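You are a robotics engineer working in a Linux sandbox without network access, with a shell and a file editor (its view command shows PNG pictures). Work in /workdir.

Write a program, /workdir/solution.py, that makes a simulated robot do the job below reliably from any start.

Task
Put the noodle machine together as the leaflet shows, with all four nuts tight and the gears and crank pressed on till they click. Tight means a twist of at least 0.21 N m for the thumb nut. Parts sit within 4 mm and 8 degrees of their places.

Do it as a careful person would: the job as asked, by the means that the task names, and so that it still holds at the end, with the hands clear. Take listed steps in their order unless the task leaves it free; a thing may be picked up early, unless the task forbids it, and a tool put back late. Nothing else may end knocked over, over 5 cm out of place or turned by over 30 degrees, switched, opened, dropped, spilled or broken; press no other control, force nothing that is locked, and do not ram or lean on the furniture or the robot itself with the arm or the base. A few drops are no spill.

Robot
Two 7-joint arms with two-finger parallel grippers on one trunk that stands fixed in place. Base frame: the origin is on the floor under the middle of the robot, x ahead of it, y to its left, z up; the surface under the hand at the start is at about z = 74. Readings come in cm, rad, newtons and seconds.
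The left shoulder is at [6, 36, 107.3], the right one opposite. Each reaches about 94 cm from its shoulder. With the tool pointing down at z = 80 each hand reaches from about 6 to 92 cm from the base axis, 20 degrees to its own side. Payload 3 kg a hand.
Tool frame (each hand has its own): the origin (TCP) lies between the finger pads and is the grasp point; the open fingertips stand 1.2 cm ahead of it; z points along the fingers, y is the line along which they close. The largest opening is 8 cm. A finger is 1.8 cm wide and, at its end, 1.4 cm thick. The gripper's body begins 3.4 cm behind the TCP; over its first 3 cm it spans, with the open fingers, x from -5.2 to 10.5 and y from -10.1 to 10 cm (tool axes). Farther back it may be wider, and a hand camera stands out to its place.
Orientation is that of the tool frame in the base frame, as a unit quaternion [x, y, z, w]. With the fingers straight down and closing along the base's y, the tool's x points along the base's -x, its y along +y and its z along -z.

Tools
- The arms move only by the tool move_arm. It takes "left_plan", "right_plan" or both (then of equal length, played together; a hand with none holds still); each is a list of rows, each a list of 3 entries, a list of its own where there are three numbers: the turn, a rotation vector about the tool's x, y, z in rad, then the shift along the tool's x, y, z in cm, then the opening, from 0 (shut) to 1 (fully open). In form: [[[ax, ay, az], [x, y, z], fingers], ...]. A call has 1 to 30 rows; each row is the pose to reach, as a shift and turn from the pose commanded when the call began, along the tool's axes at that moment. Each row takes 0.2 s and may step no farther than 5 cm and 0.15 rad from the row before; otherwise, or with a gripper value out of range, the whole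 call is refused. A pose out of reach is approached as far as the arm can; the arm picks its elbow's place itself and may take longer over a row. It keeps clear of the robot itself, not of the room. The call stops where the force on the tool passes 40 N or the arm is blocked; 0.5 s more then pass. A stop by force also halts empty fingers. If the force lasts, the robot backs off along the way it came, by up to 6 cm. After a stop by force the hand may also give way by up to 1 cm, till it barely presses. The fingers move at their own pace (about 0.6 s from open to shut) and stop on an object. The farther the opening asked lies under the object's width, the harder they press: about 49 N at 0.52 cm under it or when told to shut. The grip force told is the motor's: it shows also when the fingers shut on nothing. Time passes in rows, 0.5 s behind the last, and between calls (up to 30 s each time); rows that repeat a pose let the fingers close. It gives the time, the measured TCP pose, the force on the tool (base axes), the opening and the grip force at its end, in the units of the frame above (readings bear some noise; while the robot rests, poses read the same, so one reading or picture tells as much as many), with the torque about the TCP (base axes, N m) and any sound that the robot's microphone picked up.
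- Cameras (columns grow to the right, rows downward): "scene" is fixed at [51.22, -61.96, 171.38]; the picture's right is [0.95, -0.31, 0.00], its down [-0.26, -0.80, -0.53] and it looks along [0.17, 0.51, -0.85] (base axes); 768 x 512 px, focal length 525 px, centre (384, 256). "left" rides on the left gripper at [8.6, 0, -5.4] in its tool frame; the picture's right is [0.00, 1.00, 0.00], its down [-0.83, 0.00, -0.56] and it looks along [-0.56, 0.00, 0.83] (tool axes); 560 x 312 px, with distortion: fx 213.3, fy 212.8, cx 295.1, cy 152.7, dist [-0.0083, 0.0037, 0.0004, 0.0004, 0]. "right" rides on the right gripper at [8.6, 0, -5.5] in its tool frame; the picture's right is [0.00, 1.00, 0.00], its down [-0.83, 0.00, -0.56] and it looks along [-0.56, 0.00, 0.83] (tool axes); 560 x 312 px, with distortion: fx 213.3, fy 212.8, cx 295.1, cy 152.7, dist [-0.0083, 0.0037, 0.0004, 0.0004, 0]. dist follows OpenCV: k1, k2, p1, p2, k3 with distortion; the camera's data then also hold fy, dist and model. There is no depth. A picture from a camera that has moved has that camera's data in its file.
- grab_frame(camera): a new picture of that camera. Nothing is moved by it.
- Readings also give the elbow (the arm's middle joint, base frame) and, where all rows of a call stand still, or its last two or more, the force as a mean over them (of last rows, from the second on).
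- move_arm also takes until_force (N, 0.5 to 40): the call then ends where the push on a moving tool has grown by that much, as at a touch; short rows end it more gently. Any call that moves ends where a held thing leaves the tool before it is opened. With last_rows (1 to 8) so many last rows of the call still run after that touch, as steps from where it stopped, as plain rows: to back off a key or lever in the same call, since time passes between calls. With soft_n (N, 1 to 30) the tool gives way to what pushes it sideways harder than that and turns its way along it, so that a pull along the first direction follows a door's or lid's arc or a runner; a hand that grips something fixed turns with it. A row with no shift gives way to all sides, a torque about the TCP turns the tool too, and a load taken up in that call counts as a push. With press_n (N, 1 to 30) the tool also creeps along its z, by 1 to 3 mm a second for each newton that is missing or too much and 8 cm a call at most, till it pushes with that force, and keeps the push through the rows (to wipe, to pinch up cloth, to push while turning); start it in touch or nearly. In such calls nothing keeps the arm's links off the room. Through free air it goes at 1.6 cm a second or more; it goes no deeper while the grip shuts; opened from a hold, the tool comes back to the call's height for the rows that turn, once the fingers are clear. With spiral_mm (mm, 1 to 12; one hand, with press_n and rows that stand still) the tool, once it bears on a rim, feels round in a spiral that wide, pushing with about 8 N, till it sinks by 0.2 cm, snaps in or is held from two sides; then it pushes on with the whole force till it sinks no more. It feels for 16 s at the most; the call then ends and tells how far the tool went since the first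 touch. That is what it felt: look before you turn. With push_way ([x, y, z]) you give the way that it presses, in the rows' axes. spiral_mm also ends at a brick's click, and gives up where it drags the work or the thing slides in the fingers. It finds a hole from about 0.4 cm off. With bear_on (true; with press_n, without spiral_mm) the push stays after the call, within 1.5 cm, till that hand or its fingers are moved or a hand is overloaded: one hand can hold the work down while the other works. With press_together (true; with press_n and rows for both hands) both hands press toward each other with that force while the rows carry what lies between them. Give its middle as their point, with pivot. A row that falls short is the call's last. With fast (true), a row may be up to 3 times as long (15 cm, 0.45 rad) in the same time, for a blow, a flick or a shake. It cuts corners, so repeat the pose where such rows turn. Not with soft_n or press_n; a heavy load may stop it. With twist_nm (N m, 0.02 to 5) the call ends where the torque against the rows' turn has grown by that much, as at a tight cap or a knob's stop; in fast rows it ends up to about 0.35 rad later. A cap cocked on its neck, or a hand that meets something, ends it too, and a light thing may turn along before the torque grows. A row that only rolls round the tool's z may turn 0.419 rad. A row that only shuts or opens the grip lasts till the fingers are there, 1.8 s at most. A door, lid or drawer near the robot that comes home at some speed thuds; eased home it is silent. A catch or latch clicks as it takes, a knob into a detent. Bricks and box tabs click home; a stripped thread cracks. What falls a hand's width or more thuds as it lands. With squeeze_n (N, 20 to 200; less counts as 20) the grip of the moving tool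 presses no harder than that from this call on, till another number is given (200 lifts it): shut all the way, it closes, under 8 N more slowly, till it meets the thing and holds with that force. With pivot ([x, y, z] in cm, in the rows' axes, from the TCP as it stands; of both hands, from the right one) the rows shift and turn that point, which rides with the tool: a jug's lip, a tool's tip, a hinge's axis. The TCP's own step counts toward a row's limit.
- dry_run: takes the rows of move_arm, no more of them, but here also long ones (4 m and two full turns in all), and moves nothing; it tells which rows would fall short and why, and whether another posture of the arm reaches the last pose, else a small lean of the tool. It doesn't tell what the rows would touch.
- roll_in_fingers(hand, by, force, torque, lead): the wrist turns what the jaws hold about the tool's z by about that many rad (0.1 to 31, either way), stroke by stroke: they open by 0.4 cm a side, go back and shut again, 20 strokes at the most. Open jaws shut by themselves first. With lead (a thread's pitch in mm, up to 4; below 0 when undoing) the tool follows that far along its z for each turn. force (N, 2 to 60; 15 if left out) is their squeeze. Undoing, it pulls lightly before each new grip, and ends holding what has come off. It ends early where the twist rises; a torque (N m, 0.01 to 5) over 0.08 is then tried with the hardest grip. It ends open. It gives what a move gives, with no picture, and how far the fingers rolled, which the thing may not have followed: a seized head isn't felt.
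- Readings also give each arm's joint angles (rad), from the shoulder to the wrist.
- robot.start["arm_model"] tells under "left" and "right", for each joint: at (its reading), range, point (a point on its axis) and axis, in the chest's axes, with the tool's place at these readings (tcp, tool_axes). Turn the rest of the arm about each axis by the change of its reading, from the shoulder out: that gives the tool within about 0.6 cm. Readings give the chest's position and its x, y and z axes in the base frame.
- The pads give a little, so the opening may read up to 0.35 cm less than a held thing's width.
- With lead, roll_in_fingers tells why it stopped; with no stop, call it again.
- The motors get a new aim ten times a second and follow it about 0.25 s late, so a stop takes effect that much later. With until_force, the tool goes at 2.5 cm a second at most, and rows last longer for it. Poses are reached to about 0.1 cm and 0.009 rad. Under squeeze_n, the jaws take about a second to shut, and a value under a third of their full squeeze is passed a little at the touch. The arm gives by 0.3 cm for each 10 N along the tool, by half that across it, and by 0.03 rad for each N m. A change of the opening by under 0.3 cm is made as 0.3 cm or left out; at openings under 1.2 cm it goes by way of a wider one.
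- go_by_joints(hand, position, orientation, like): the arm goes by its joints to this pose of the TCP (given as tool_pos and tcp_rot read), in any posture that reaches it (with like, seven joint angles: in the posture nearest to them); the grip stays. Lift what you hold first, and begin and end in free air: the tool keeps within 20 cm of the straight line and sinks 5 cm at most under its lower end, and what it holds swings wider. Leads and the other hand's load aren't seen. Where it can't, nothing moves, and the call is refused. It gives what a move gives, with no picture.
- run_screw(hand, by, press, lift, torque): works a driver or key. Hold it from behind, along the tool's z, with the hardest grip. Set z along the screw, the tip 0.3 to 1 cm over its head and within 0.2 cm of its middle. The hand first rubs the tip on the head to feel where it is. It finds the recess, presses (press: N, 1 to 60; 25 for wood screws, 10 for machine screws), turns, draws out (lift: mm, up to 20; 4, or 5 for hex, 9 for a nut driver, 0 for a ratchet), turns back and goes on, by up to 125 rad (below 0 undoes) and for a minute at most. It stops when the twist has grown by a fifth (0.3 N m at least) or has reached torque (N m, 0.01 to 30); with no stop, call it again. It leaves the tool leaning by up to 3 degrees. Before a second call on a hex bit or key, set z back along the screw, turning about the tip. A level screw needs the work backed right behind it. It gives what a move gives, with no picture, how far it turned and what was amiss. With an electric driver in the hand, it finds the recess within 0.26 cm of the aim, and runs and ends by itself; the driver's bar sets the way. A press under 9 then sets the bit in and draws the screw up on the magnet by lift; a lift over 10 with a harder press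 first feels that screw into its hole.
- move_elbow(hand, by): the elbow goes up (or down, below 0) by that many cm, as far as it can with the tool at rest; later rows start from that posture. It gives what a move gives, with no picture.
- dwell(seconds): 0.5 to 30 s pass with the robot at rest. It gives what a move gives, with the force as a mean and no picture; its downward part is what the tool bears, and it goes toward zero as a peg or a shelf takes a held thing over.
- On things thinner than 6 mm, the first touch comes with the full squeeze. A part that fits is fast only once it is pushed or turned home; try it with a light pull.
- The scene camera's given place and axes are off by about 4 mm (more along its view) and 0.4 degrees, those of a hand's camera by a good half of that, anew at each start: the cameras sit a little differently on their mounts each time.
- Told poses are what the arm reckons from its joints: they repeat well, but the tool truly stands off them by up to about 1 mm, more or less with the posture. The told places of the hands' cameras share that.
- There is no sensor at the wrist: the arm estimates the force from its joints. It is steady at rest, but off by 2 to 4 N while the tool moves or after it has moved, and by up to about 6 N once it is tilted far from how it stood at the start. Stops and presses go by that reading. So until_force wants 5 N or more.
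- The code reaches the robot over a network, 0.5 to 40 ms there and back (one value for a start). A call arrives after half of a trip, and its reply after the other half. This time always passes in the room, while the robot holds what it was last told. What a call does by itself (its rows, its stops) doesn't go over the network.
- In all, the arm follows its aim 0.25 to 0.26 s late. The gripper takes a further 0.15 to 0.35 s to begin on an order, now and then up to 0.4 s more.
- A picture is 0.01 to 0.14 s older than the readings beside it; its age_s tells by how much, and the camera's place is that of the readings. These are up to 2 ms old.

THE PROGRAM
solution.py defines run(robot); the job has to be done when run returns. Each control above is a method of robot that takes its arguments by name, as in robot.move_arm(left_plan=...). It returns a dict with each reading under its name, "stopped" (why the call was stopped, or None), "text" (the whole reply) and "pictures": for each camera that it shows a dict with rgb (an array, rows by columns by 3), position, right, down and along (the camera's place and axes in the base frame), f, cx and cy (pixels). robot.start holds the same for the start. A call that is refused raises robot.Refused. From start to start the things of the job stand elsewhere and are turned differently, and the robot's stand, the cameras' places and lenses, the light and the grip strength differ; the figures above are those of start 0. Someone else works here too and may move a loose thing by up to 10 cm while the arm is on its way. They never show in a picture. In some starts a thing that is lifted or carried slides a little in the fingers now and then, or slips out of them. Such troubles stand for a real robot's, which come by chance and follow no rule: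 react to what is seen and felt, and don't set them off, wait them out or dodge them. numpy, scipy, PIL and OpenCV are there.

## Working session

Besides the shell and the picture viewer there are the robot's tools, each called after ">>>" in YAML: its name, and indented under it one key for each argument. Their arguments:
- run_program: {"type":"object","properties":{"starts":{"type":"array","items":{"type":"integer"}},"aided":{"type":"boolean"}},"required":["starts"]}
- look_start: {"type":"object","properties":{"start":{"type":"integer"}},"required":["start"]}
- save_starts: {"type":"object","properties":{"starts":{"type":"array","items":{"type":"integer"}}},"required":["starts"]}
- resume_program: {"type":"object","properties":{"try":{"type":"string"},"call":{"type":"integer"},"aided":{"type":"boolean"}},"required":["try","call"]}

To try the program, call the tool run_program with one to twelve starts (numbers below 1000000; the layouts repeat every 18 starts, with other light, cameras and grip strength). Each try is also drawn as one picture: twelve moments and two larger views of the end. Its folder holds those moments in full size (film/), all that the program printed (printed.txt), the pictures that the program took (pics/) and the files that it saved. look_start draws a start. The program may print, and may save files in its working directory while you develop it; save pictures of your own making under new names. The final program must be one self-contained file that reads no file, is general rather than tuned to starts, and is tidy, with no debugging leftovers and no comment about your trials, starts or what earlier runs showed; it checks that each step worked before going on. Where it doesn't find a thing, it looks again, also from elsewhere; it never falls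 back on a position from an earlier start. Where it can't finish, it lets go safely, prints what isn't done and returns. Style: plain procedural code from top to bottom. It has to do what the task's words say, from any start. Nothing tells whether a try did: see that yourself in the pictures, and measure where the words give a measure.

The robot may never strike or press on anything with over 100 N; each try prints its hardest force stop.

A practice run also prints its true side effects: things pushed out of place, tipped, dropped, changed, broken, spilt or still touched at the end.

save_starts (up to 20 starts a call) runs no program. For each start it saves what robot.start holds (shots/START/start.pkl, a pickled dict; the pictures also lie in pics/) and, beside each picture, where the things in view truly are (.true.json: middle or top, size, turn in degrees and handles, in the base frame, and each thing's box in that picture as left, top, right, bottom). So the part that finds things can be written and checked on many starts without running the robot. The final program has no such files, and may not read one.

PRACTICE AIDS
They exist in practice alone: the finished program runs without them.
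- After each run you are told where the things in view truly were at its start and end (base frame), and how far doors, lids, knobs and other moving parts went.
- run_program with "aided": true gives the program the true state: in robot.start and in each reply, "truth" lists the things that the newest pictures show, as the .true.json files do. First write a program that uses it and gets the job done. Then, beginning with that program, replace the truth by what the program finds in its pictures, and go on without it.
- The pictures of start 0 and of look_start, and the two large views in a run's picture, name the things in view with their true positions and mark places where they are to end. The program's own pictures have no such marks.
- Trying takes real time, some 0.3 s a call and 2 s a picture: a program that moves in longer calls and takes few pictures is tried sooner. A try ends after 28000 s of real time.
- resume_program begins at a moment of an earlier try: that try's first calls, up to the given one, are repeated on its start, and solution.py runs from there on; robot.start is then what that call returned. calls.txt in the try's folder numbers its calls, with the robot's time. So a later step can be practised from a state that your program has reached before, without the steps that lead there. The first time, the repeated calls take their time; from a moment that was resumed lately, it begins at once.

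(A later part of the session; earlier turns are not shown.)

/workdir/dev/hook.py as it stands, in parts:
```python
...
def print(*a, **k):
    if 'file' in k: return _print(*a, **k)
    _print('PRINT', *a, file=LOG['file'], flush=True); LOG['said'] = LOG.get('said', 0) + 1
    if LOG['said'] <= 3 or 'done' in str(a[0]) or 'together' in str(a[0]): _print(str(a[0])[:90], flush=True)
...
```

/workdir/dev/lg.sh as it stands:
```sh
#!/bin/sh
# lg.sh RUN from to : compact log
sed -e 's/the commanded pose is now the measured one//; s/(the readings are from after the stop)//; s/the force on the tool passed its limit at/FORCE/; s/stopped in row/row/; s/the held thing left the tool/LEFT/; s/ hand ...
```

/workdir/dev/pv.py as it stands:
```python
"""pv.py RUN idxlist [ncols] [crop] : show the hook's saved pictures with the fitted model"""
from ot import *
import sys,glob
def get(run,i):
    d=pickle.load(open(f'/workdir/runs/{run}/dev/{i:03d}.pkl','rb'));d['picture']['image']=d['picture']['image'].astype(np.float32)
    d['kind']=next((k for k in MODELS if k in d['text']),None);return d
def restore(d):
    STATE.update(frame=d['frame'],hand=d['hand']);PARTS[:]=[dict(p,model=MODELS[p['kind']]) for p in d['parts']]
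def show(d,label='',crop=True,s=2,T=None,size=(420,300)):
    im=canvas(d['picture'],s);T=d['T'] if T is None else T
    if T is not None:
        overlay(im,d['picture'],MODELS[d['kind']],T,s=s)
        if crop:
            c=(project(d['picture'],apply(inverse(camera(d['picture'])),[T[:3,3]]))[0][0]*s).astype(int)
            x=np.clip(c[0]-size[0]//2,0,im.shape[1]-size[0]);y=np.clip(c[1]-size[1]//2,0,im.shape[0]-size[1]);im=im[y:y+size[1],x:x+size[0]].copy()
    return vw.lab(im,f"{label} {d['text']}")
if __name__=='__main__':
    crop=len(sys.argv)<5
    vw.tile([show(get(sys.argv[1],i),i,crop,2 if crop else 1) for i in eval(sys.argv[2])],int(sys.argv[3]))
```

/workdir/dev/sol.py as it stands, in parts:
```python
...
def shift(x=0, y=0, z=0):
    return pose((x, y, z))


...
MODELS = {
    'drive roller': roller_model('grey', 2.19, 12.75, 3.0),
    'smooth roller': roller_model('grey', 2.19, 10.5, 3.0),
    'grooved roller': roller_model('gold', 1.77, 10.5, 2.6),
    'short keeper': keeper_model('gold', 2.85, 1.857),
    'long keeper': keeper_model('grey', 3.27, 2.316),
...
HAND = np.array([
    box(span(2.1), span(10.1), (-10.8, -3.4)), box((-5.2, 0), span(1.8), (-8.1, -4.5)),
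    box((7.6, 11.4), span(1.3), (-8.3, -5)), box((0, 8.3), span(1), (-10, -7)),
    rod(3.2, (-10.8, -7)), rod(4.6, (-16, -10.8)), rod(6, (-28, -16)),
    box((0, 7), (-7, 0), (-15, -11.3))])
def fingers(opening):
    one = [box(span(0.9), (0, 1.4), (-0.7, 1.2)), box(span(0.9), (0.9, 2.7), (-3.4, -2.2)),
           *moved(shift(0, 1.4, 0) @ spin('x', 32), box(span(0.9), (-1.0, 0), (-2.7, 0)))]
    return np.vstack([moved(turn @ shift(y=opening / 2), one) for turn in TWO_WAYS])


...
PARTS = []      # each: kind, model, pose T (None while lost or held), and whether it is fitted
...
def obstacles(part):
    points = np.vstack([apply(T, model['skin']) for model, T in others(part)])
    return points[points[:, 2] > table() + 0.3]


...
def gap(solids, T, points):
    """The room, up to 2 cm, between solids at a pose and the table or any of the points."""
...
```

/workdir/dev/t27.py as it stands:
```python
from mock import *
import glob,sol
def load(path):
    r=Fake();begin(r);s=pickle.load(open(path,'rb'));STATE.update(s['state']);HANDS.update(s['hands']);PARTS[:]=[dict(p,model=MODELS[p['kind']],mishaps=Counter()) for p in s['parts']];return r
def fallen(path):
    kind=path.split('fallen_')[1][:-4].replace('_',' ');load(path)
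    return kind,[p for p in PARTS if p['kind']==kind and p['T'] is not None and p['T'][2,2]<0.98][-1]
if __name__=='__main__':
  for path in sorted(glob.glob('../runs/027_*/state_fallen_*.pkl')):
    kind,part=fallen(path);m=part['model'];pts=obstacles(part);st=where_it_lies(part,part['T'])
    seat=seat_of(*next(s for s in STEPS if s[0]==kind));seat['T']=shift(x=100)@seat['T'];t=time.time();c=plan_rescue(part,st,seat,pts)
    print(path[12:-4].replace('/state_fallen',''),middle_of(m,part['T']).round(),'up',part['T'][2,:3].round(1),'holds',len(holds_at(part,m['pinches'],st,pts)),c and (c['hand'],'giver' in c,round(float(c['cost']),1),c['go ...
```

```bash
cd /workdir/dev; f() { sh lg.sh $1 "$2" "$3" ${4:-175} | grep -vE "inspect|search|gripped|^== state"; }; echo "=== 30"; f 031_start30 "state 8" "\[294 " 240 | head -30; echo "=== 34"; grep -E "plan|PRINT|==|FORCE|force on" ../runs/031_start34/log.txt | grep -v "== state" | sed -e 's/the commanded pose is now the measured one//; s/(the readings are from after the stop)//; s/the force on the tool passed its limit at/FORCE/; s/stopped in row/row/; s/  */ /g' | cut -c1-130 | awk 'NR>6' | head -110
```

```text
=== 30
[275 668s] plan strap left 0.9 False True [68.95 -10.54 86.82 -0.03 -179.99 -0.01] w 2.58 
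[280 683s] close strap 0.67 [-0.02 0.02 -0.01 -0.04 0.02 -0.06] w 2.77 p52
 [285] move_arm [78.25 6.11 91.54] [0.6 0.3 -0.6] 1.86 left hand out of reach, approached as far as the arm can: row 18 (row 18: joint 1 at its end (1 is at the shoulder); short by 1.5 cm and 0.07 rad)
PRINT strap: the arm fell short
 [287] move_arm [84.75 24.32 80.95] [-1.5 -0.9 -2.] 1.86 left hand out of reach, approached as far as the arm can: row 4 (row 4: joint 1 at its end (1 is at the shoulder); short by 0.5 cm and 0.052 rad)
PRINT while making good: the arm fell short
 [288] move_arm [84.85 24.79 80.53] [-0.7 -1.2 0.2] 1.86 left hand out of reach, approached as far as the arm can: row 4 (row 4: joint 1 at its end (1 is at the shoulder); short by 0.4 cm and 0.0 rad)
[289 704s] held strap 0.90 [0.07 0.03 0.07 -0.03 0.33 0.1] w 1.86 p53
 [291] move_arm [84.59 24.91 77.71] [-0.6 1.4 0.6] 1.86 left hand out of reach, approached as far as the arm can: row 1 (row 1: joint 1, 2 at its end (1 is at the shoulder); short by 0.4 cm and 0.0 rad)
[294 711s] plan strap left 0.6 False True [68.95 -10.54 86.82 -179.99 0.03 0.01] w 2.85 
=== 34
[120 274s] plan short keeper right 0.7 False True [ 64.85 4.47 85.45 0.02 179.89 0.02] w 8.0 
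== DROPPED short keeper up 0.49 at [ 62.04 -28.02 81. ]
PRINT short keeper: dev drop
[144 331s] plan short keeper left 2.2 False True [ 66.25 4.47 85.61 -0.02 -160.11 -0.02] w 7.96 
[164 385s] plan long keeper left 0.3 False True [ 73.55 4.46 85.47 0.02 179.89 0.02] w 2.58 
[180 421s] plan short keeper left 7.9 True True [ 64.84 -10.51 85.61 0.02 159.89 0.01] w 2.58 
== TAKING short keeper up [ 0. 1. -0.] [ 62.87 -29.03 75.05]
PRINT short keeper: the hands cannot meet
[204 467s] plan short keeper right 1.6 False False [ 58.11 -22.11 75.51 -22.72 178.53 0. ] w 4.71 
== TAKING short keeper up [0. 1. 0.] [ 62.81 -29.04 75.06]
[217 505s] plan short keeper right 4.7 False False [ 62.52 -22.52 77.34 -46.7 -112.74 -26.96] w 4.73 
== TAKING short keeper up [-0. -1. 0.] [ 60. -22. 75.06]
[231 546s] plan short keeper right 0.6 False True [ 64.84 -10.51 85.53 -0.02 -170.11 -0.02] w 6.71 
[246 575s] plan long keeper right 0.2 False True [ 73.55 -10.52 85.46 0.02 179.89 0.02] w 2.51 
== DROPPED long keeper up 0.3 at [ 62.01 -34.04 79.96]
PRINT long keeper: dev drop
[271 629s] plan long keeper right 4.2 False False [ 60.52 -22.52 77.34 -46.7 -112.74 -26.96] w 8.0 
== TAKING long keeper up [-0. 1. -0.] [ 63.27 -30.41 75.06]
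[284 669s] plan long keeper right 0.5 False True [ 73.55 -10.52 85.46 0.02 179.89 0.02] w 7.58 
[300 699s] plan strap left 0.6 False True [ 68.99 -10.51 86.88 0.02 179.89 0.02] w 2.58 
[318 737s] plan drag strap left [-4.5 -0.1 -0. ] False [ 91.32 20.25 77.53 -168.73 -1.87 -61.41] w 2.3 
[325 756s] plan strap left 0.2 False True [ 68.99 4.47 86.89 0.02 179.89 0.02] w 0.0 
[340 786s] plan nut right 0.3 False False [ 58. -20. 75.74 -90. 155.88 0. ] w 2.34 
== DROPPED nut up 0.36 at [ 65.99 -16.04 80.01]
PRINT nut: dev drop
[374 878s] plan nut right 0.3 False False [ 58. -20. 75.74 -90. 155.88 0. ] w 8.0 
[388 924s] plan nut left 0.3 False True [ 78.97 4.46 88.41 109.55 142.73 0.12] w 3.76 
[407 962s] plan nut right 0.3 False True [ 60.35 4.47 88.37 -109.5 142.75 -0.09] w 4.03 
[426 997s] plan nut right 0.0 False True [ 78.96 -10.52 88.4 -89.93 155.81 -0.07] w 3.97 
[443 1028s] plan drag nut right [-0. -4.5 0. ] False [ 67.1 -14.38 78.06 -111.75 -85.75 -52.11] w 4.01 
[463 1073s] plan drag nut right [-0. -4.5 0. ] False [ 67.87 -14.8 78.06 -111.75 -85.75 -52.11] w 7.98 
 [468] move_arm [ 67.83 -16.59 76.74] [-1.5 -1.8 -3. ] 0.0 row 6 (right hand): FORCE 40 N ; 
[482 1119s] plan drag nut right [-0. -4.5 0. ] False [ 67.81 -14.64 78.01 -108.05 -82.91 -56.25] w 8.0 
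[501 1163s] plan nut left 5.7 True True [ 60.34 -10.51 88.37 127.25 127.22 0.13] w 7.98 
== TAKING nut up [ 0. -0. -1.] [ 67.02 -20.15 74.74]
PRINT nut: the hands cannot meet
 [531] move_arm [ 67.57 -19.74 82.43] [ 1.1 2.2 -1.6] 2.7 row 8 (right hand): FORCE 50 N ; 
PRINT while making good: row 8 (right hand): FORCE 50 N ; 
 [532] move_arm [ 67.49 -19.7 82.47] [0.5 0.3 1.6] 2.7 row 10 (right hand): FORCE 51 N ; 
PRINT while making good: row 10 (right hand): FORCE 51 N ; 
 [533] move_arm [ 66.96 -20.34 83.25] [ 1.3 -1. -2.1] 2.7 row 7 (right hand): FORCE 40 N ; 
PRINT while making good: row 7 (right hand): FORCE 40 N ; 
[551 1248s] plan nut left 6.3 True True [ 60.34 -10.51 88.37 127.25 127.22 0.13] w 8.0 
== TAKING nut up [ 0. -0. -1.] [ 66.88 -18.98 74.73]
PRINT nut: the hands cannot meet
 [586] move_arm [ 67.25 -18.45 82.65] [ 0.6 -0.2 0. ] 2.64 row 20 (right hand): FORCE 54 N ; 
PRINT while making good: row 20 (right hand): FORCE 54 N ; 
 [587] move_arm [ 66.87 -19.18 83.36] [ 0.8 -0.6 0.1] 2.64 row 7 (right hand): FORCE 40 N ; 
PRINT while making good: row 7 (right hand): FORCE 40 N ; 
 [588] move_arm [ 66.99 -18.95 83.19] [ 1.4 -0.7 -1.9] 2.64 row 8 (right hand): FORCE 40 N ; 
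PRINT while making good: row 8 (right hand): FORCE 40 N ; 
[604 1323s] plan nut left 6.8 True True [ 60.34 -10.51 88.37 127.25 127.22 0.13] w 8.0 
== TAKING nut up [ 0. -0. -1.] [ 67. -19.01 74.74]
PRINT nut: the hands cannot meet
 [634] move_arm [ 67.02 -18.97 83.3 ] [-0.6 -1.9 -0.8] 2.64 row 8 (right hand): FORCE 40 N ; 
PRINT while making good: row 8 (right hand): FORCE 40 N ; 
 [635] move_arm [ 67.38 -18.56 82.73] [-1.1 -0.4 1.4] 2.64 row 9 (right hand): FORCE 49 N ; 
PRINT while making good: row 9 (right hand): FORCE 49 N ; 
 [636] move_arm [ 66.93 -19.24 83.3 ] [ 1. -1.4 -2.4] 2.64 row 7 (right hand): FORCE 40 N ; 
PRINT while making good: row 7 (right hand): FORCE 40 N ; 
[654 1404s] plan nut left 6.4 True False [ 60. -22. 75.78 -170.76 -45.76 -14.94] w 8.0 
== TAKING nut up [ 0. -0. -1.] [ 67.14 -19.59 74.74]
PRINT nut: the hands cannot meet
 [673] move_arm [ 67.21 -19.58 83.31] [-0.3 0.2 -2.1] 2.66 row 20 (right hand): FORCE 40 N ; 
PRINT while making good: row 20 (right hand): FORCE 40 N ; 
 [674] move_arm [ 67.62 -19.14 82.52] [2.1 0. 0.9] 2.66 row 9 (right hand): FORCE 50 N ; 
PRINT while making good: row 9 (right hand): FORCE 50 N ; 
 [675] move_arm [ 67.11 -19.81 83.31] [ 1.5 -1.9 -2.5] 2.66 row 7 (right hand): FORCE 40 N ; 
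PRINT while making good: row 7 (right hand): FORCE 40 N ; 
[691 1474s] plan nut left 6.7 True True [ 60.34 -10.51 88.37 127.25 127.22 0.13] w 7.98 
== TAKING nut up [ 0. -0. -1.] [ 67.07 -19.8 74.74]
PRINT nut: the hands cannot meet
 [721] move_arm [ 66.99 -19.79 83.31] [ 2.1 -1.3 -1.6] 2.64 row 8 (right hand): FORCE 40 N ; 
PRINT while making good: row 8 (right hand): FORCE 40 N ; 
 [722] move_arm [ 67.18 -19.75 83.25] [ 0.4 -1.6 -1.9] 2.64 row 7 (right hand): FORCE 40 N ; 
PRINT while making good: row 7 (right hand): FORCE 40 N ; 
 [723] move_arm [ 67.01 -19.67 83.3 ] [-0.1 -0.5 0.2] 2.64 row 7 (right hand): FORCE 40 N ; 
PRINT while making good: row 7 (right hand): FORCE 40 N ; 
[741 1558s] plan nut left 6.8 True False [ 60. -22. 75.78 -170.76 -45.76 -14.94] w 8.0 
== TAKING nut up [ 0. -0. -1.] [ 67.47 -19.33 74.74]
PRINT nut: the hands cannot meet
 [761] move_arm [ 67.48 -19.34 83.27] [ 1.1 -1.8 -1.6] 2.64 row 4 (right hand): FORCE 40 N ; 
PRINT while making good: row 4 (right hand): FORCE 40 N ; 
PRINT while making good: row 5 (right hand): the held thing left the tool; 
[776 1630s] plan nut left 7.3 True True [ 60.34 -10.51 88.37 127.25 127.22 0.13] w 8.0 
== TAKING nut up [ 0. -0. -1.] [ 67.2 -19.18 74.73]
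PRINT nut: the hands cannot meet
 [806] move_arm [ 67.52 -18.75 82.59] [-0.5 -0.1 1. ] 2.64 row 5 (right hand): FORCE 52 N ; 
PRINT while making good: row 5 (right hand): FORCE 52 N ; 
 [807] move_arm [ 67.71 -18.66 82.69] [ 0.1 0.6 -0.3] 2.64 row 9 (right hand): FORCE 57 N ; 
PRINT while making good: row 9 (right hand): FORCE 57 N ; 
 [808] move_arm [ 67.24 -19.42 83.33] [ 2.3 -0.8 -2.6] 2.64 row 7 (right hand): FORCE 40 N ; 
PRINT while making good: row 7 (right hand): FORCE 40 N ; 
[826 1710s] plan nut left 7.6 True False [ 60. -22. 75.78 -170.76 -45.76 -14.94] w 8.0 
== TAKING nut up [ 0. -0. -1.] [ 68.46 -18.72 74.74]
PRINT nut: the hands cannot meet
 [846] move_arm [ 68.95 -18.52 82.75] [-0.6 -1.6 -2.1] 2.72 row 3 (right hand): FORCE 44 N ; 
PRINT while making good: row 3 (right hand): FORCE 44 N ; 
 [847] move_arm [ 68.53 -18.83 83.1 ] [-0.2 -1.3 -1.9] 2.72 row 8 (right hand): FORCE 40 N ; 
PRINT while making good: row 8 (right hand): FORCE 40 N ; 
 [848] move_arm [ 68.5 -18.71 83.35] [ 0.3 -1.4 -2.2] 2.72 row 7 (right hand): FORCE 40 N ; 
PRINT while making good: row 7 (right hand): FORCE 40 N ; 
[864 1782s] plan nut left 8.2 True False [ 60. -22. 75.78 -44.08 164.5 3.86] w 8.0 
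== TAKING nut up [ 0. -0. -1.] [ 68.63 -18.65 74.74]
PRINT nut: the hands cannot meet
 [901] move_arm [ 68.61 -18.52 83.3 ] [ 1.2 -1.1 -0.7] 2.64 row 20 (right hand): FORCE 40 N ; 
PRINT while making good: row 20 (right hand): FORCE 40 N ; 
 [902] move_arm [ 69.09 -18.04 82.78] [ 1.4 -1.5 -0.5] 2.64 row 9 (right hand): FORCE 54 N ; 
PRINT while making good: row 9 (right hand): FORCE 54 N ; 
 [903] move_arm [ 68.64 -19.03 83.29] [ 0.2 -0.5 -0.3] 2.64 row 7 (right hand): FORCE 40 N ; 
```

```bash
cd /workdir/dev; g() { grep -E "plan|PRINT|==|force on|out of reach" ../runs/$1/log.txt | grep -v "== state" | sed -e 's/the commanded pose is now the measured one//; s/(the readings are from after the stop)//; s/the force on the tool passed its limit at/FORCE/; s/stopped in row/row/; s/  */ /g; s/hand out of reach, approached as far as the arm can/OOR/' | cut -c1-150; }; echo == 21; g 031_start21 | tail -n +5 | grep -v "True \[.* w [0-9.]* $" | cut -c1-135 | tail -60; echo == 30; g 031_start30 | sed -n 5,26p | cut -c1-110
```

```text
== 21
PRINT while making good: the arm fell short
 [828] move_arm [ 59.21 -21.18 95.74] [-1. -0.5 -0.7] 3.09 left OOR: row 2 (row 2: the arm would meet the other arm; short by 1.8 cm an
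PRINT small gear: the arm fell short
 [829] move_arm [ 59.21 -21.18 95.74] [-1. -0.5 -0.9] 3.09 left OOR: row 1 (row 1: the arm would meet the other arm; short by 0.6 cm an
 [830] move_arm [ 59.21 -21.18 95.74] [-0.8 -0.2 -0.9] 3.09 left OOR: row 1 (row 1: the arm would meet the other arm; short by 0.6 cm a
PRINT while making good: the arm fell short
 [831] move_arm [ 59.21 -21.18 95.74] [-0.7 -0.3 -0.9] 3.09 left OOR: row 1 (row 1: the arm would meet the other arm; short by 0.6 cm a
 [832] move_arm [ 59.21 -21.18 95.74] [-1. -0.3 -0.8] 3.09 left OOR: row 1 (row 1: the arm would meet the other arm; short by 0.6 cm an
PRINT while making good: the arm fell short
 [833] move_arm [ 59.21 -21.18 95.74] [-0.9 -0.4 -0.8] 3.09 left OOR: row 1 (row 1: the arm would meet the other arm; short by 0.6 cm a
 [834] move_arm [ 59.21 -21.18 95.74] [-1.1 -0.3 -0.9] 3.09 left OOR: row 1 (row 1: the arm would meet the other arm; short by 0.6 cm a
PRINT while making good: the arm fell short
 [835] move_arm [ 59.21 -21.18 95.74] [-0.8 -0.1 -1. ] 3.09 left OOR: row 1 (row 1: the arm would meet the other arm; short by 0.6 cm a
 [836] move_arm [ 59.21 -21.18 95.74] [-0.7 -0.4 -0.7] 3.09 left OOR: row 1 (row 1: the arm would meet the other arm; short by 0.6 cm a
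PRINT while making good: the arm fell short
 [837] move_arm [ 59.21 -21.18 95.74] [-0.9 -0.2 -0.8] 3.09 left OOR: row 2 (row 2: the arm would meet the other arm; short by 1.8 cm a
PRINT small gear: the arm fell short
 [838] move_arm [ 59.21 -21.18 95.74] [-0.9 -0.2 -0.9] 3.09 left OOR: row 1 (row 1: the arm would meet the other arm; short by 0.6 cm a
 [839] move_arm [ 59.21 -21.18 95.74] [-0.8 -0.3 -0.9] 3.09 left OOR: row 1 (row 1: the arm would meet the other arm; short by 0.6 cm a
PRINT while making good: the arm fell short
 [840] move_arm [ 59.21 -21.18 95.74] [-0.9 -0.3 -0.9] 3.09 left OOR: row 1 (row 1: the arm would meet the other arm; short by 0.6 cm a
 [841] move_arm [ 59.21 -21.18 95.74] [-0.9 -0.5 -0.7] 3.09 left OOR: row 1 (row 1: the arm would meet the other arm; short by 0.6 cm a
PRINT while making good: the arm fell short
 [842] move_arm [ 59.21 -21.18 95.74] [-1. -0.3 -0.9] 3.09 left OOR: row 1 (row 1: the arm would meet the other arm; short by 0.6 cm an
 [843] move_arm [ 59.21 -21.18 95.74] [-1. -0.5 -0.9] 3.09 left OOR: row 1 (row 1: the arm would meet the other arm; short by 0.6 cm an
PRINT while making good: the arm fell short
 [844] move_arm [ 59.21 -21.18 95.74] [-1. -0.2 -0.8] 3.09 left OOR: row 1 (row 1: the arm would meet the other arm; short by 0.6 cm an
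 [845] move_arm [ 59.21 -21.18 95.74] [-0.7 -0.3 -0.7] 3.09 left OOR: row 1 (row 1: the arm would meet the other arm; short by 0.6 cm a
PRINT while making good: the arm fell short
 [846] move_arm [ 59.21 -21.18 95.74] [-1. -0.3 -1. ] 3.09 left OOR: row 2 (row 2: the arm would meet the other arm; short by 1.8 cm an
PRINT small gear: the arm fell short
 [847] move_arm [ 59.21 -21.18 95.74] [-0.9 -0.3 -0.9] 3.09 left OOR: row 1 (row 1: the arm would meet the other arm; short by 0.6 cm a
 [848] move_arm [ 59.21 -21.18 95.74] [-0.8 -0.2 -0.7] 3.09 left OOR: row 1 (row 1: the arm would meet the other arm; short by 0.6 cm a
PRINT while making good: the arm fell short
 [849] move_arm [ 59.21 -21.18 95.74] [-0.7 -0.2 -0.9] 3.09 left OOR: row 1 (row 1: the arm would meet the other arm; short by 0.6 cm a
 [850] move_arm [ 59.21 -21.18 95.74] [-0.8 -0.1 -0.6] 3.09 left OOR: row 1 (row 1: the arm would meet the other arm; short by 0.6 cm a
PRINT while making good: the arm fell short
 [851] move_arm [ 59.21 -21.18 95.74] [-1. -0.4 -1. ] 3.09 left OOR: row 1 (row 1: the arm would meet the other arm; short by 0.6 cm an
 [852] move_arm [ 59.21 -21.18 95.74] [-0.7 -0.4 -0.7] 3.09 left OOR: row 1 (row 1: the arm would meet the other arm; short by 0.6 cm a
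PRINT while making good: the arm fell short
 [853] move_arm [ 59.21 -21.18 95.74] [-0.7 -0.4 -1. ] 3.09 left OOR: row 1 (row 1: the arm would meet the other arm; short by 0.6 cm a
 [854] move_arm [ 59.21 -21.18 95.74] [-0.8 -0.3 -0.7] 3.09 left OOR: row 1 (row 1: the arm would meet the other arm; short by 0.6 cm a
PRINT while making good: the arm fell short
 [855] move_arm [ 59.21 -21.18 95.74] [-0.7 -0.3 -1. ] 3.09 left OOR: row 2 (row 2: the arm would meet the other arm; short by 1.8 cm a
PRINT small gear: the arm fell short
 [856] move_arm [ 59.21 -21.18 95.74] [-1. -0.2 -1.1] 3.09 left OOR: row 1 (row 1: the arm would meet the other arm; short by 0.6 cm an
 [857] move_arm [ 59.21 -21.18 95.74] [-0.9 -0.1 -0.9] 3.09 left OOR: row 1 (row 1: the arm would meet the other arm; short by 0.6 cm a
PRINT while making good: the arm fell short
 [858] move_arm [ 59.21 -21.18 95.74] [-0.9 -0.2 -0.9] 3.09 left OOR: row 1 (row 1: the arm would meet the other arm; short by 0.6 cm a
 [859] move_arm [ 59.21 -21.18 95.74] [-0.9 -0.3 -1. ] 3.09 left OOR: row 1 (row 1: the arm would meet the other arm; short by 0.6 cm a
PRINT while making good: the arm fell short
 [860] move_arm [ 59.21 -21.18 95.74] [-0.6 -0.4 -0.9] 3.09 left OOR: row 1 (row 1: the arm would meet the other arm; short by 0.6 cm a
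 [861] move_arm [ 59.21 -21.18 95.74] [-0.6 -0.1 -0.9] 3.09 left OOR: row 1 (row 1: the arm would meet the other arm; short by 0.6 cm a
PRINT while making good: the arm fell short
 [862] move_arm [ 59.21 -21.18 95.74] [-0.8 -0.3 -0.9] 3.09 left OOR: row 1 (row 1: the arm would meet the other arm; short by 0.6 cm a
 [863] move_arm [ 59.21 -21.18 95.74] [-1. -0.1 -0.9] 3.09 left OOR: row 1 (row 1: the arm would meet the other arm; short by 0.6 cm an
PRINT while making good: the arm fell short
 [864] move_arm [ 59.21 -21.18 95.74] [-0.7 -0.2 -0.8] 3.09 left OOR: row 2 (row 2: the arm would meet the other arm; short by 1.8 cm a
PRINT the arm fell short
PRINT not done: fit a small gear, fit a crank, fit a chute, tighten a nut, tighten a nut, tighten a nut, tighten a nut
== 30
[101 237s] plan short keeper right 1.0 False True [ 64.81 4.44 85.47 0.03 170.01 0.01] w 4.03 
== DROPPED short keeper up 0.5 at [ 60.03 -30. 79.97]
PRINT short keeper: dev drop
[126 292s] plan short keeper right 1.9 False True [ 63.41 4.44 85.39 -0.03 -179.99 -0.01] w 8.02 
[141 331s] plan long keeper right 0.2 False True [ 73.51 4.44 85.39 -0.03 -179.99 -0.01] w 2.58 
[156 360s] plan short keeper left 3.9 False False [ 56.21 -20. 77.08 155.88 -0. 90. ] w 2.58 
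== TAKING short keeper up [-1. -0. -0.] [ 59.8 -29.79 76.81]
[173 413s] plan short keeper left 1.8 False True [ 66.2 -10.54 85.47 -0.03 -169.99 -0.02] w 3.12 
[188 445s] plan long keeper right 0.5 False True [ 73.51 -10.54 85.39 -0.03 -179.99 -0.01] w 2.51 
== DROPPED long keeper up 0.31 at [ 61.94 -26.01 80.95]
PRINT long keeper: dev drop
[214 502s] plan long keeper left 5.7 True True [ 73.51 -10.54 85.47 -179.31 0.04 -15.68] w 8.02 
== TAKING long keeper up [ 0. 0. -1.] [ 59.52 -27.38 75.38]
PRINT long keeper: row 1 (right hand): the held thing left the tool; 
[239 571s] plan long keeper left 4.1 False False [ 59.26 -22. 77.28 155.88 -0. 90. ] w 8.02 
== TAKING long keeper up [0. 1. 0.] [ 58.63 -29.16 75. ]
[256 626s] plan long keeper right 0.9 False True [ 73.51 -10.54 85.39 -0.03 -179.99 -0.01] w 7.6 
[275 668s] plan strap left 0.9 False True [ 68.95 -10.54 86.82 -0.03 -179.99 -0.01] w 2.58 
 [285] move_arm [78.25 6.11 91.54] [ 0.6 0.3 -0.6] 1.86 left OOR: row 18 (row 18: joint 1 at its end (1 is at 
PRINT strap: the arm fell short
 [287] move_arm [84.75 24.32 80.95] [-1.5 -0.9 -2. ] 1.86 left OOR: row 4 (row 4: joint 1 at its end (1 is at 
PRINT while making good: the arm fell short
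```

View /workdir/runs/031_start34/film.png

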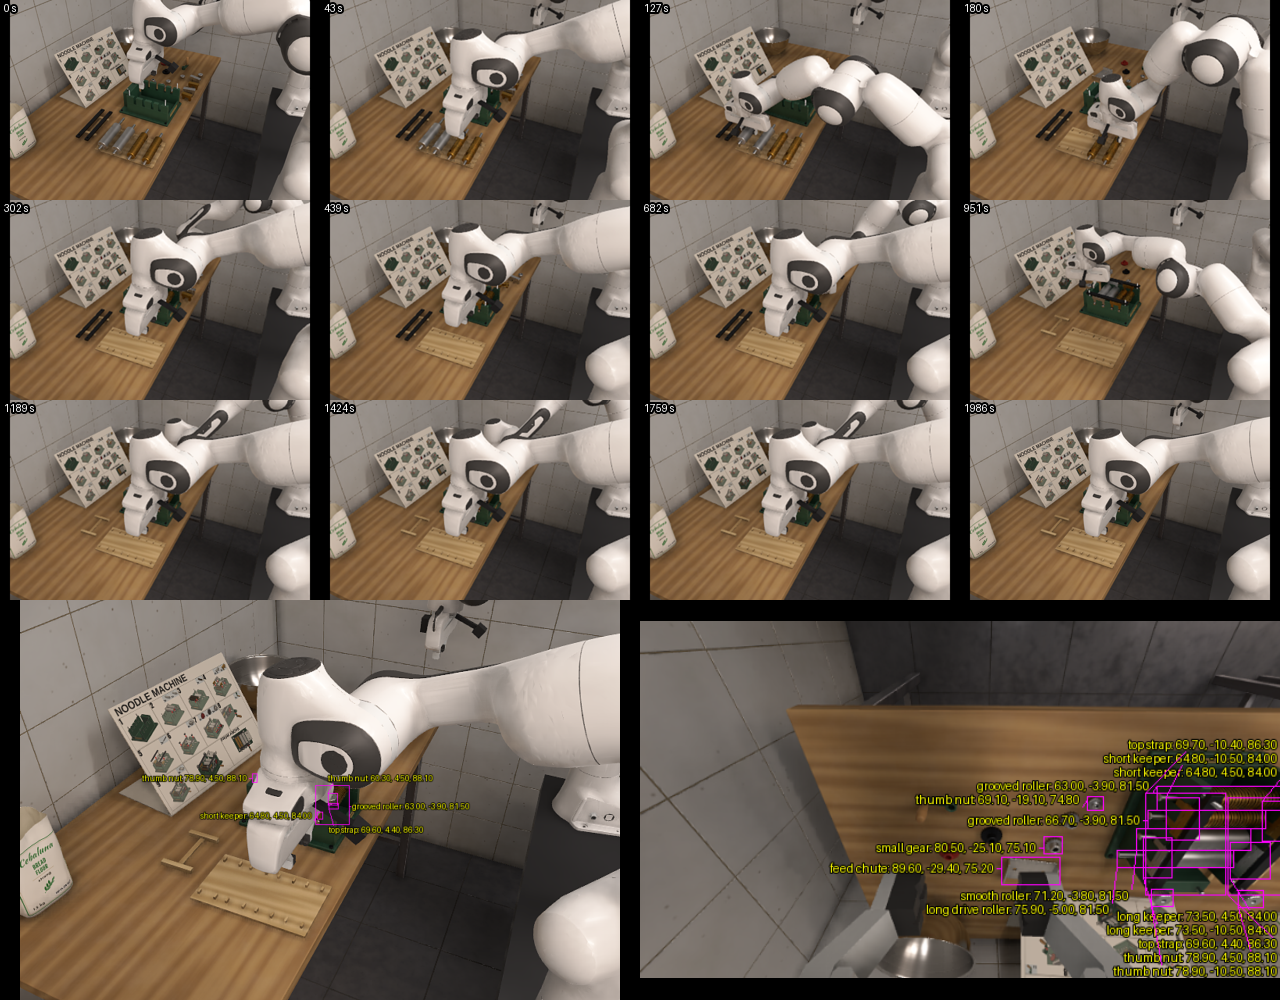

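```bash
cd /workdir/dev; n=$(grep -n "other arm" ../runs/031_start21/log.txt | grep move_arm | head -1 | cut -d: -f1); sed -n "$((n-22)),$((n+4))p" ../runs/031_start21/log.txt | grep -vE "inspect|search" | sed -e 's/  */ /g' | cut -c1-230; grep -E "PRINT|DROPPED" ../runs/031_start21/log.txt | grep -v "fell short" | cut -c1-90; echo; grep -h dry_run ../runs/031_*/log.txt | sed -e 's/.*\] [0-9.]* //; s/row [0-9, ]*//g; s/short by.*//' | sort | uniq -c | sort -rn; sh lg.sh 031_start34 "^\[501 " "^\[551 " 200 | grep -v dry_run | head
```

```text
[411 888s] spotted nut 0.67 [ 64.48 -14.72 75.44 95.4 -16.07 -14.64] w 7.97 
[411 888s] plan nut right 0.3 False False [ 58. -20. 75.74 -90. 155.88 0. ] w 7.97 
[414 907s] close nut 0.74 [-0.18 -0.13 -0. 0. -0.01 0.01] w 3.76 p87
[417 914s] gripped 39.7 [ 0.03 0. -0.06 0.08 0.04 0.05] w 2.67 
== DROPPED nut up 0.45 at [ 72. -37.99 80.06]
PRINT nut: dev drop
[436 953s] spotted nut 0.65 [ 73.51 -35.99 73.9 0.92 -2.31 0. ] w 8.01 
[436 953s] plan nut right 0.3 False False [ 58. -20. 75.74 -90. 155.88 0. ] w 8.01 
[439 975s] close nut 0.69 [ 0.04 0.01 -0.01 0. -0. 0. ] w 3.83 p94
[442 982s] gripped 40.5 [-0.05 -0.03 0.01 -0.01 0.05 0.09] w 2.65 
[445 988s] held nut 0.54 [-0. -0. 0.04 0.03 -0.12 -0. ] w 2.65 p95
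[450 997s] plan nut left 0.3 False True [ 78.96 4.49 88.41 109.53 142.82 0.16] w 3.76 
 [453] move_arm [ 57.33 -14.64 108. ] [-0.2 0.6 1.1] 3.84 left hand out of reach, approached as far as the arm can: row 16 (row 16: the arm would meet the other arm; short by 1.5 cm and 0.035 rad)
PRINT nut: the arm fell short
[455 1011s] plan nut left 0.4 False True [ 78.96 4.49 88.41 109.53 142.82 0.16] w 3.84 
[457 1018s] close nut 0.77 [ 0.02 0.1 -0. -0.01 0. -0.01] w 3.84 p96
[460 1025s] gripped 39.4 [ 0.03 -0.05 -0.05 -0.36 0.29 0.04] w 2.72 
== DROPPED long keeper up 0.43 at [ 65.98 -15.99  86.91]
PRINT long keeper: dev drop
PRINT long keeper: the hands cannot meet
== DROPPED nut up 0.37 at [ 70.01 -26.01  79.99]
PRINT nut: dev drop
== DROPPED nut up 0.28 at [ 63.99 -15.99  80.04]
PRINT nut: dev drop
== DROPPED nut up 0.45 at [ 72.   -37.99  80.06]
PRINT nut: dev drop
PRINT nut: the hands cannot meet
PRINT while making good: stopped in row 8 (right hand): the force on the tool passed its l
PRINT while making good: stopped in row 9 (right hand): the force on the tool passed its l
PRINT while making good: stopped in row 9 (right hand): the force on the tool passed its l
== DROPPED small gear up 0.32 at [ 73.95 -17.95  82.05]
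PRINT small gear: dev drop
PRINT not done: fit a small gear, fit a crank, fit a chute, tighten a nut, tighten a nut, 

    421 left hand would fall short: (: the arm would meet the other arm; 
     16 every is in reach
      3 left hand would fall short: (: the arm is stretched; 
      3 left hand would fall short: (: joint 1 at its end (1 is at the shoulder); 
[501 1163s] close small gear 0.67 [0.01 0.04 -0.01 0.01 -0. -0.03] w 7.98 p102
[501 1163s] spotted nut 0.65 [67.02 -20.15 75.62 -179.99 0.08 -0.01] w 7.98 
[501 1163s] inspect nut [66.92 -20.27 75.17 0. 0. 0.] w 7.98 p103
[501 1163s] inspect nut [66.92 -20.27 75.17 0. 0. 0.] w 7.98 p104
[501 1163s] inspect nut [66.92 -20.27 75.17 0. 0. 0.] w 7.98 p105
[501 1163s] plan nut left 5.7 True True [60.34 -10.51 88.37 127.25 127.22 0.13] w 7.98 
== TAKING nut up [0. -0. -1.] [67.02 -20.15 74.74]
[504 1190s] close nut 0.65 [-0. 0.01 -0.01 0.01 -0. 0.] w 3.78 p106
[507 1198s] gripped 37.4 [0.07 -0.01 0.01 0.26 0.04 -0.31] w 2.7 
PRINT nut: the hands cannot meet
```

```bash
cd /workdir/dev; cat > t37.py <<'E'
from t27 import *
def at(run,pic,state=8):
    r=load(f'../runs/{run}/state_{state}.pkl');d=pickle.load(open(f'../runs/{run}/dev/{pic:03d}.pkl','rb'))
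    PARTS[:]=[dict(p,model=MODELS[p['kind']],mishaps=Counter()) for p in d['parts']];return r,d
if __name__=='__main__':
    r,d=at('031_start34',int(sys.argv[1]));print(d['text'])
    T=d['picture']['tool']@shift(z=7);print(T.round(2));pts=obstacles([p for p in PARTS if p['kind']=='nut' and not p['fitted']][0])
    for h in range(0,14): print(h,[round(gap(HAND[k:k+1],shift(z=h)@T,pts),1) for k in range(len(HAND))],round(gap(fingers(2.8),shift(z=h)@T,pts),1))
E
sh lg.sh 031_start34 "^\[501 " "^\[551 " 200 | grep "close nut" | head -1 | sed 's/.* p//' | xargs python3 t37.py | sed 's/np.float64//g'
```

```text
close nut 0.65
[[ -0.5   -0.86   0.    67.08]
 [ -0.86   0.5    0.01 -20.1 ]
 [ -0.01   0.    -1.    75.32]
 [  0.     0.     0.     1.  ]]
0 [(1.3), (1.5), 2, 2, 2, 2, 2, 2] 0.1
1 [(1.3), (1.5), 2, 2, 2, 2, 2, 2] 1.1
2 [(1.3), (1.5), 2, 2, 2, 2, 2, 2] 2
3 [(1.3), (1.9), 2, 2, 2, 2, 2, 2] 2
4 [(1.6), 2, 2, 2, 2, 2, 2, 2] 2
5 [(1.9), 2, 2, 2, 2, 2, 2, 2] 2
6 [(1.9), 2, 2, 2, 2, 2, 2, 2] 2
7 [(1.9), 2, 2, 2, 2, 2, 2, 2] 2
8 [(1.9), 2, 2, 2, 2, 2, 2, 2] 2
9 [2, 2, 2, 2, 2, 2, 2, 2] 2
10 [2, 2, 2, 2, 2, 2, 2, 2] 2
11 [2, 2, 2, 2, 2, 2, 2, 2] 2
12 [2, 2, 2, 2, 2, 2, 2, 2] 2
13 [2, 2, 2, 2, 2, 2, 2, 2] 2
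```

```bash
cd /workdir/dev; sh lg.sh 031_start28 "DROPPED" "xxx" 110 | cut -c1-100 | awk '/search/{printf "S%s ",$NF; next} /inspect/{printf "I%s(%s,%s) ",$NF,$6,$7; next} {print}'; python3 pv.py 031_start28 "[22,23,24,25,26,27]" 2 nocrop
```

```text
== DROPPED short keeper up 0.35 at [61.98 -5.97 83.99]
PRINT short keeper: dev drop
Sp22 Sp23 Sp24 Ip25([60.38,-4.37) Ip26([60.38,-4.37) Ip27([60.38,-4.37) Ip28([62.78,-5.17) Ip29([62.78,-5.17) Ip30([62.78,-5.17) Ip31([60.38,-6.77) Ip32([60.38,-6.77) Ip33([60.38,-6.77) Sp34 Sp35 Sp36 Sp37 Sp38 Sp39 PRINT a short keeper is not to be found
PRINT not done: fit a long keeper, fit a short keeper, fit a strap, fit a strap, fit a nut, fit a nu
```

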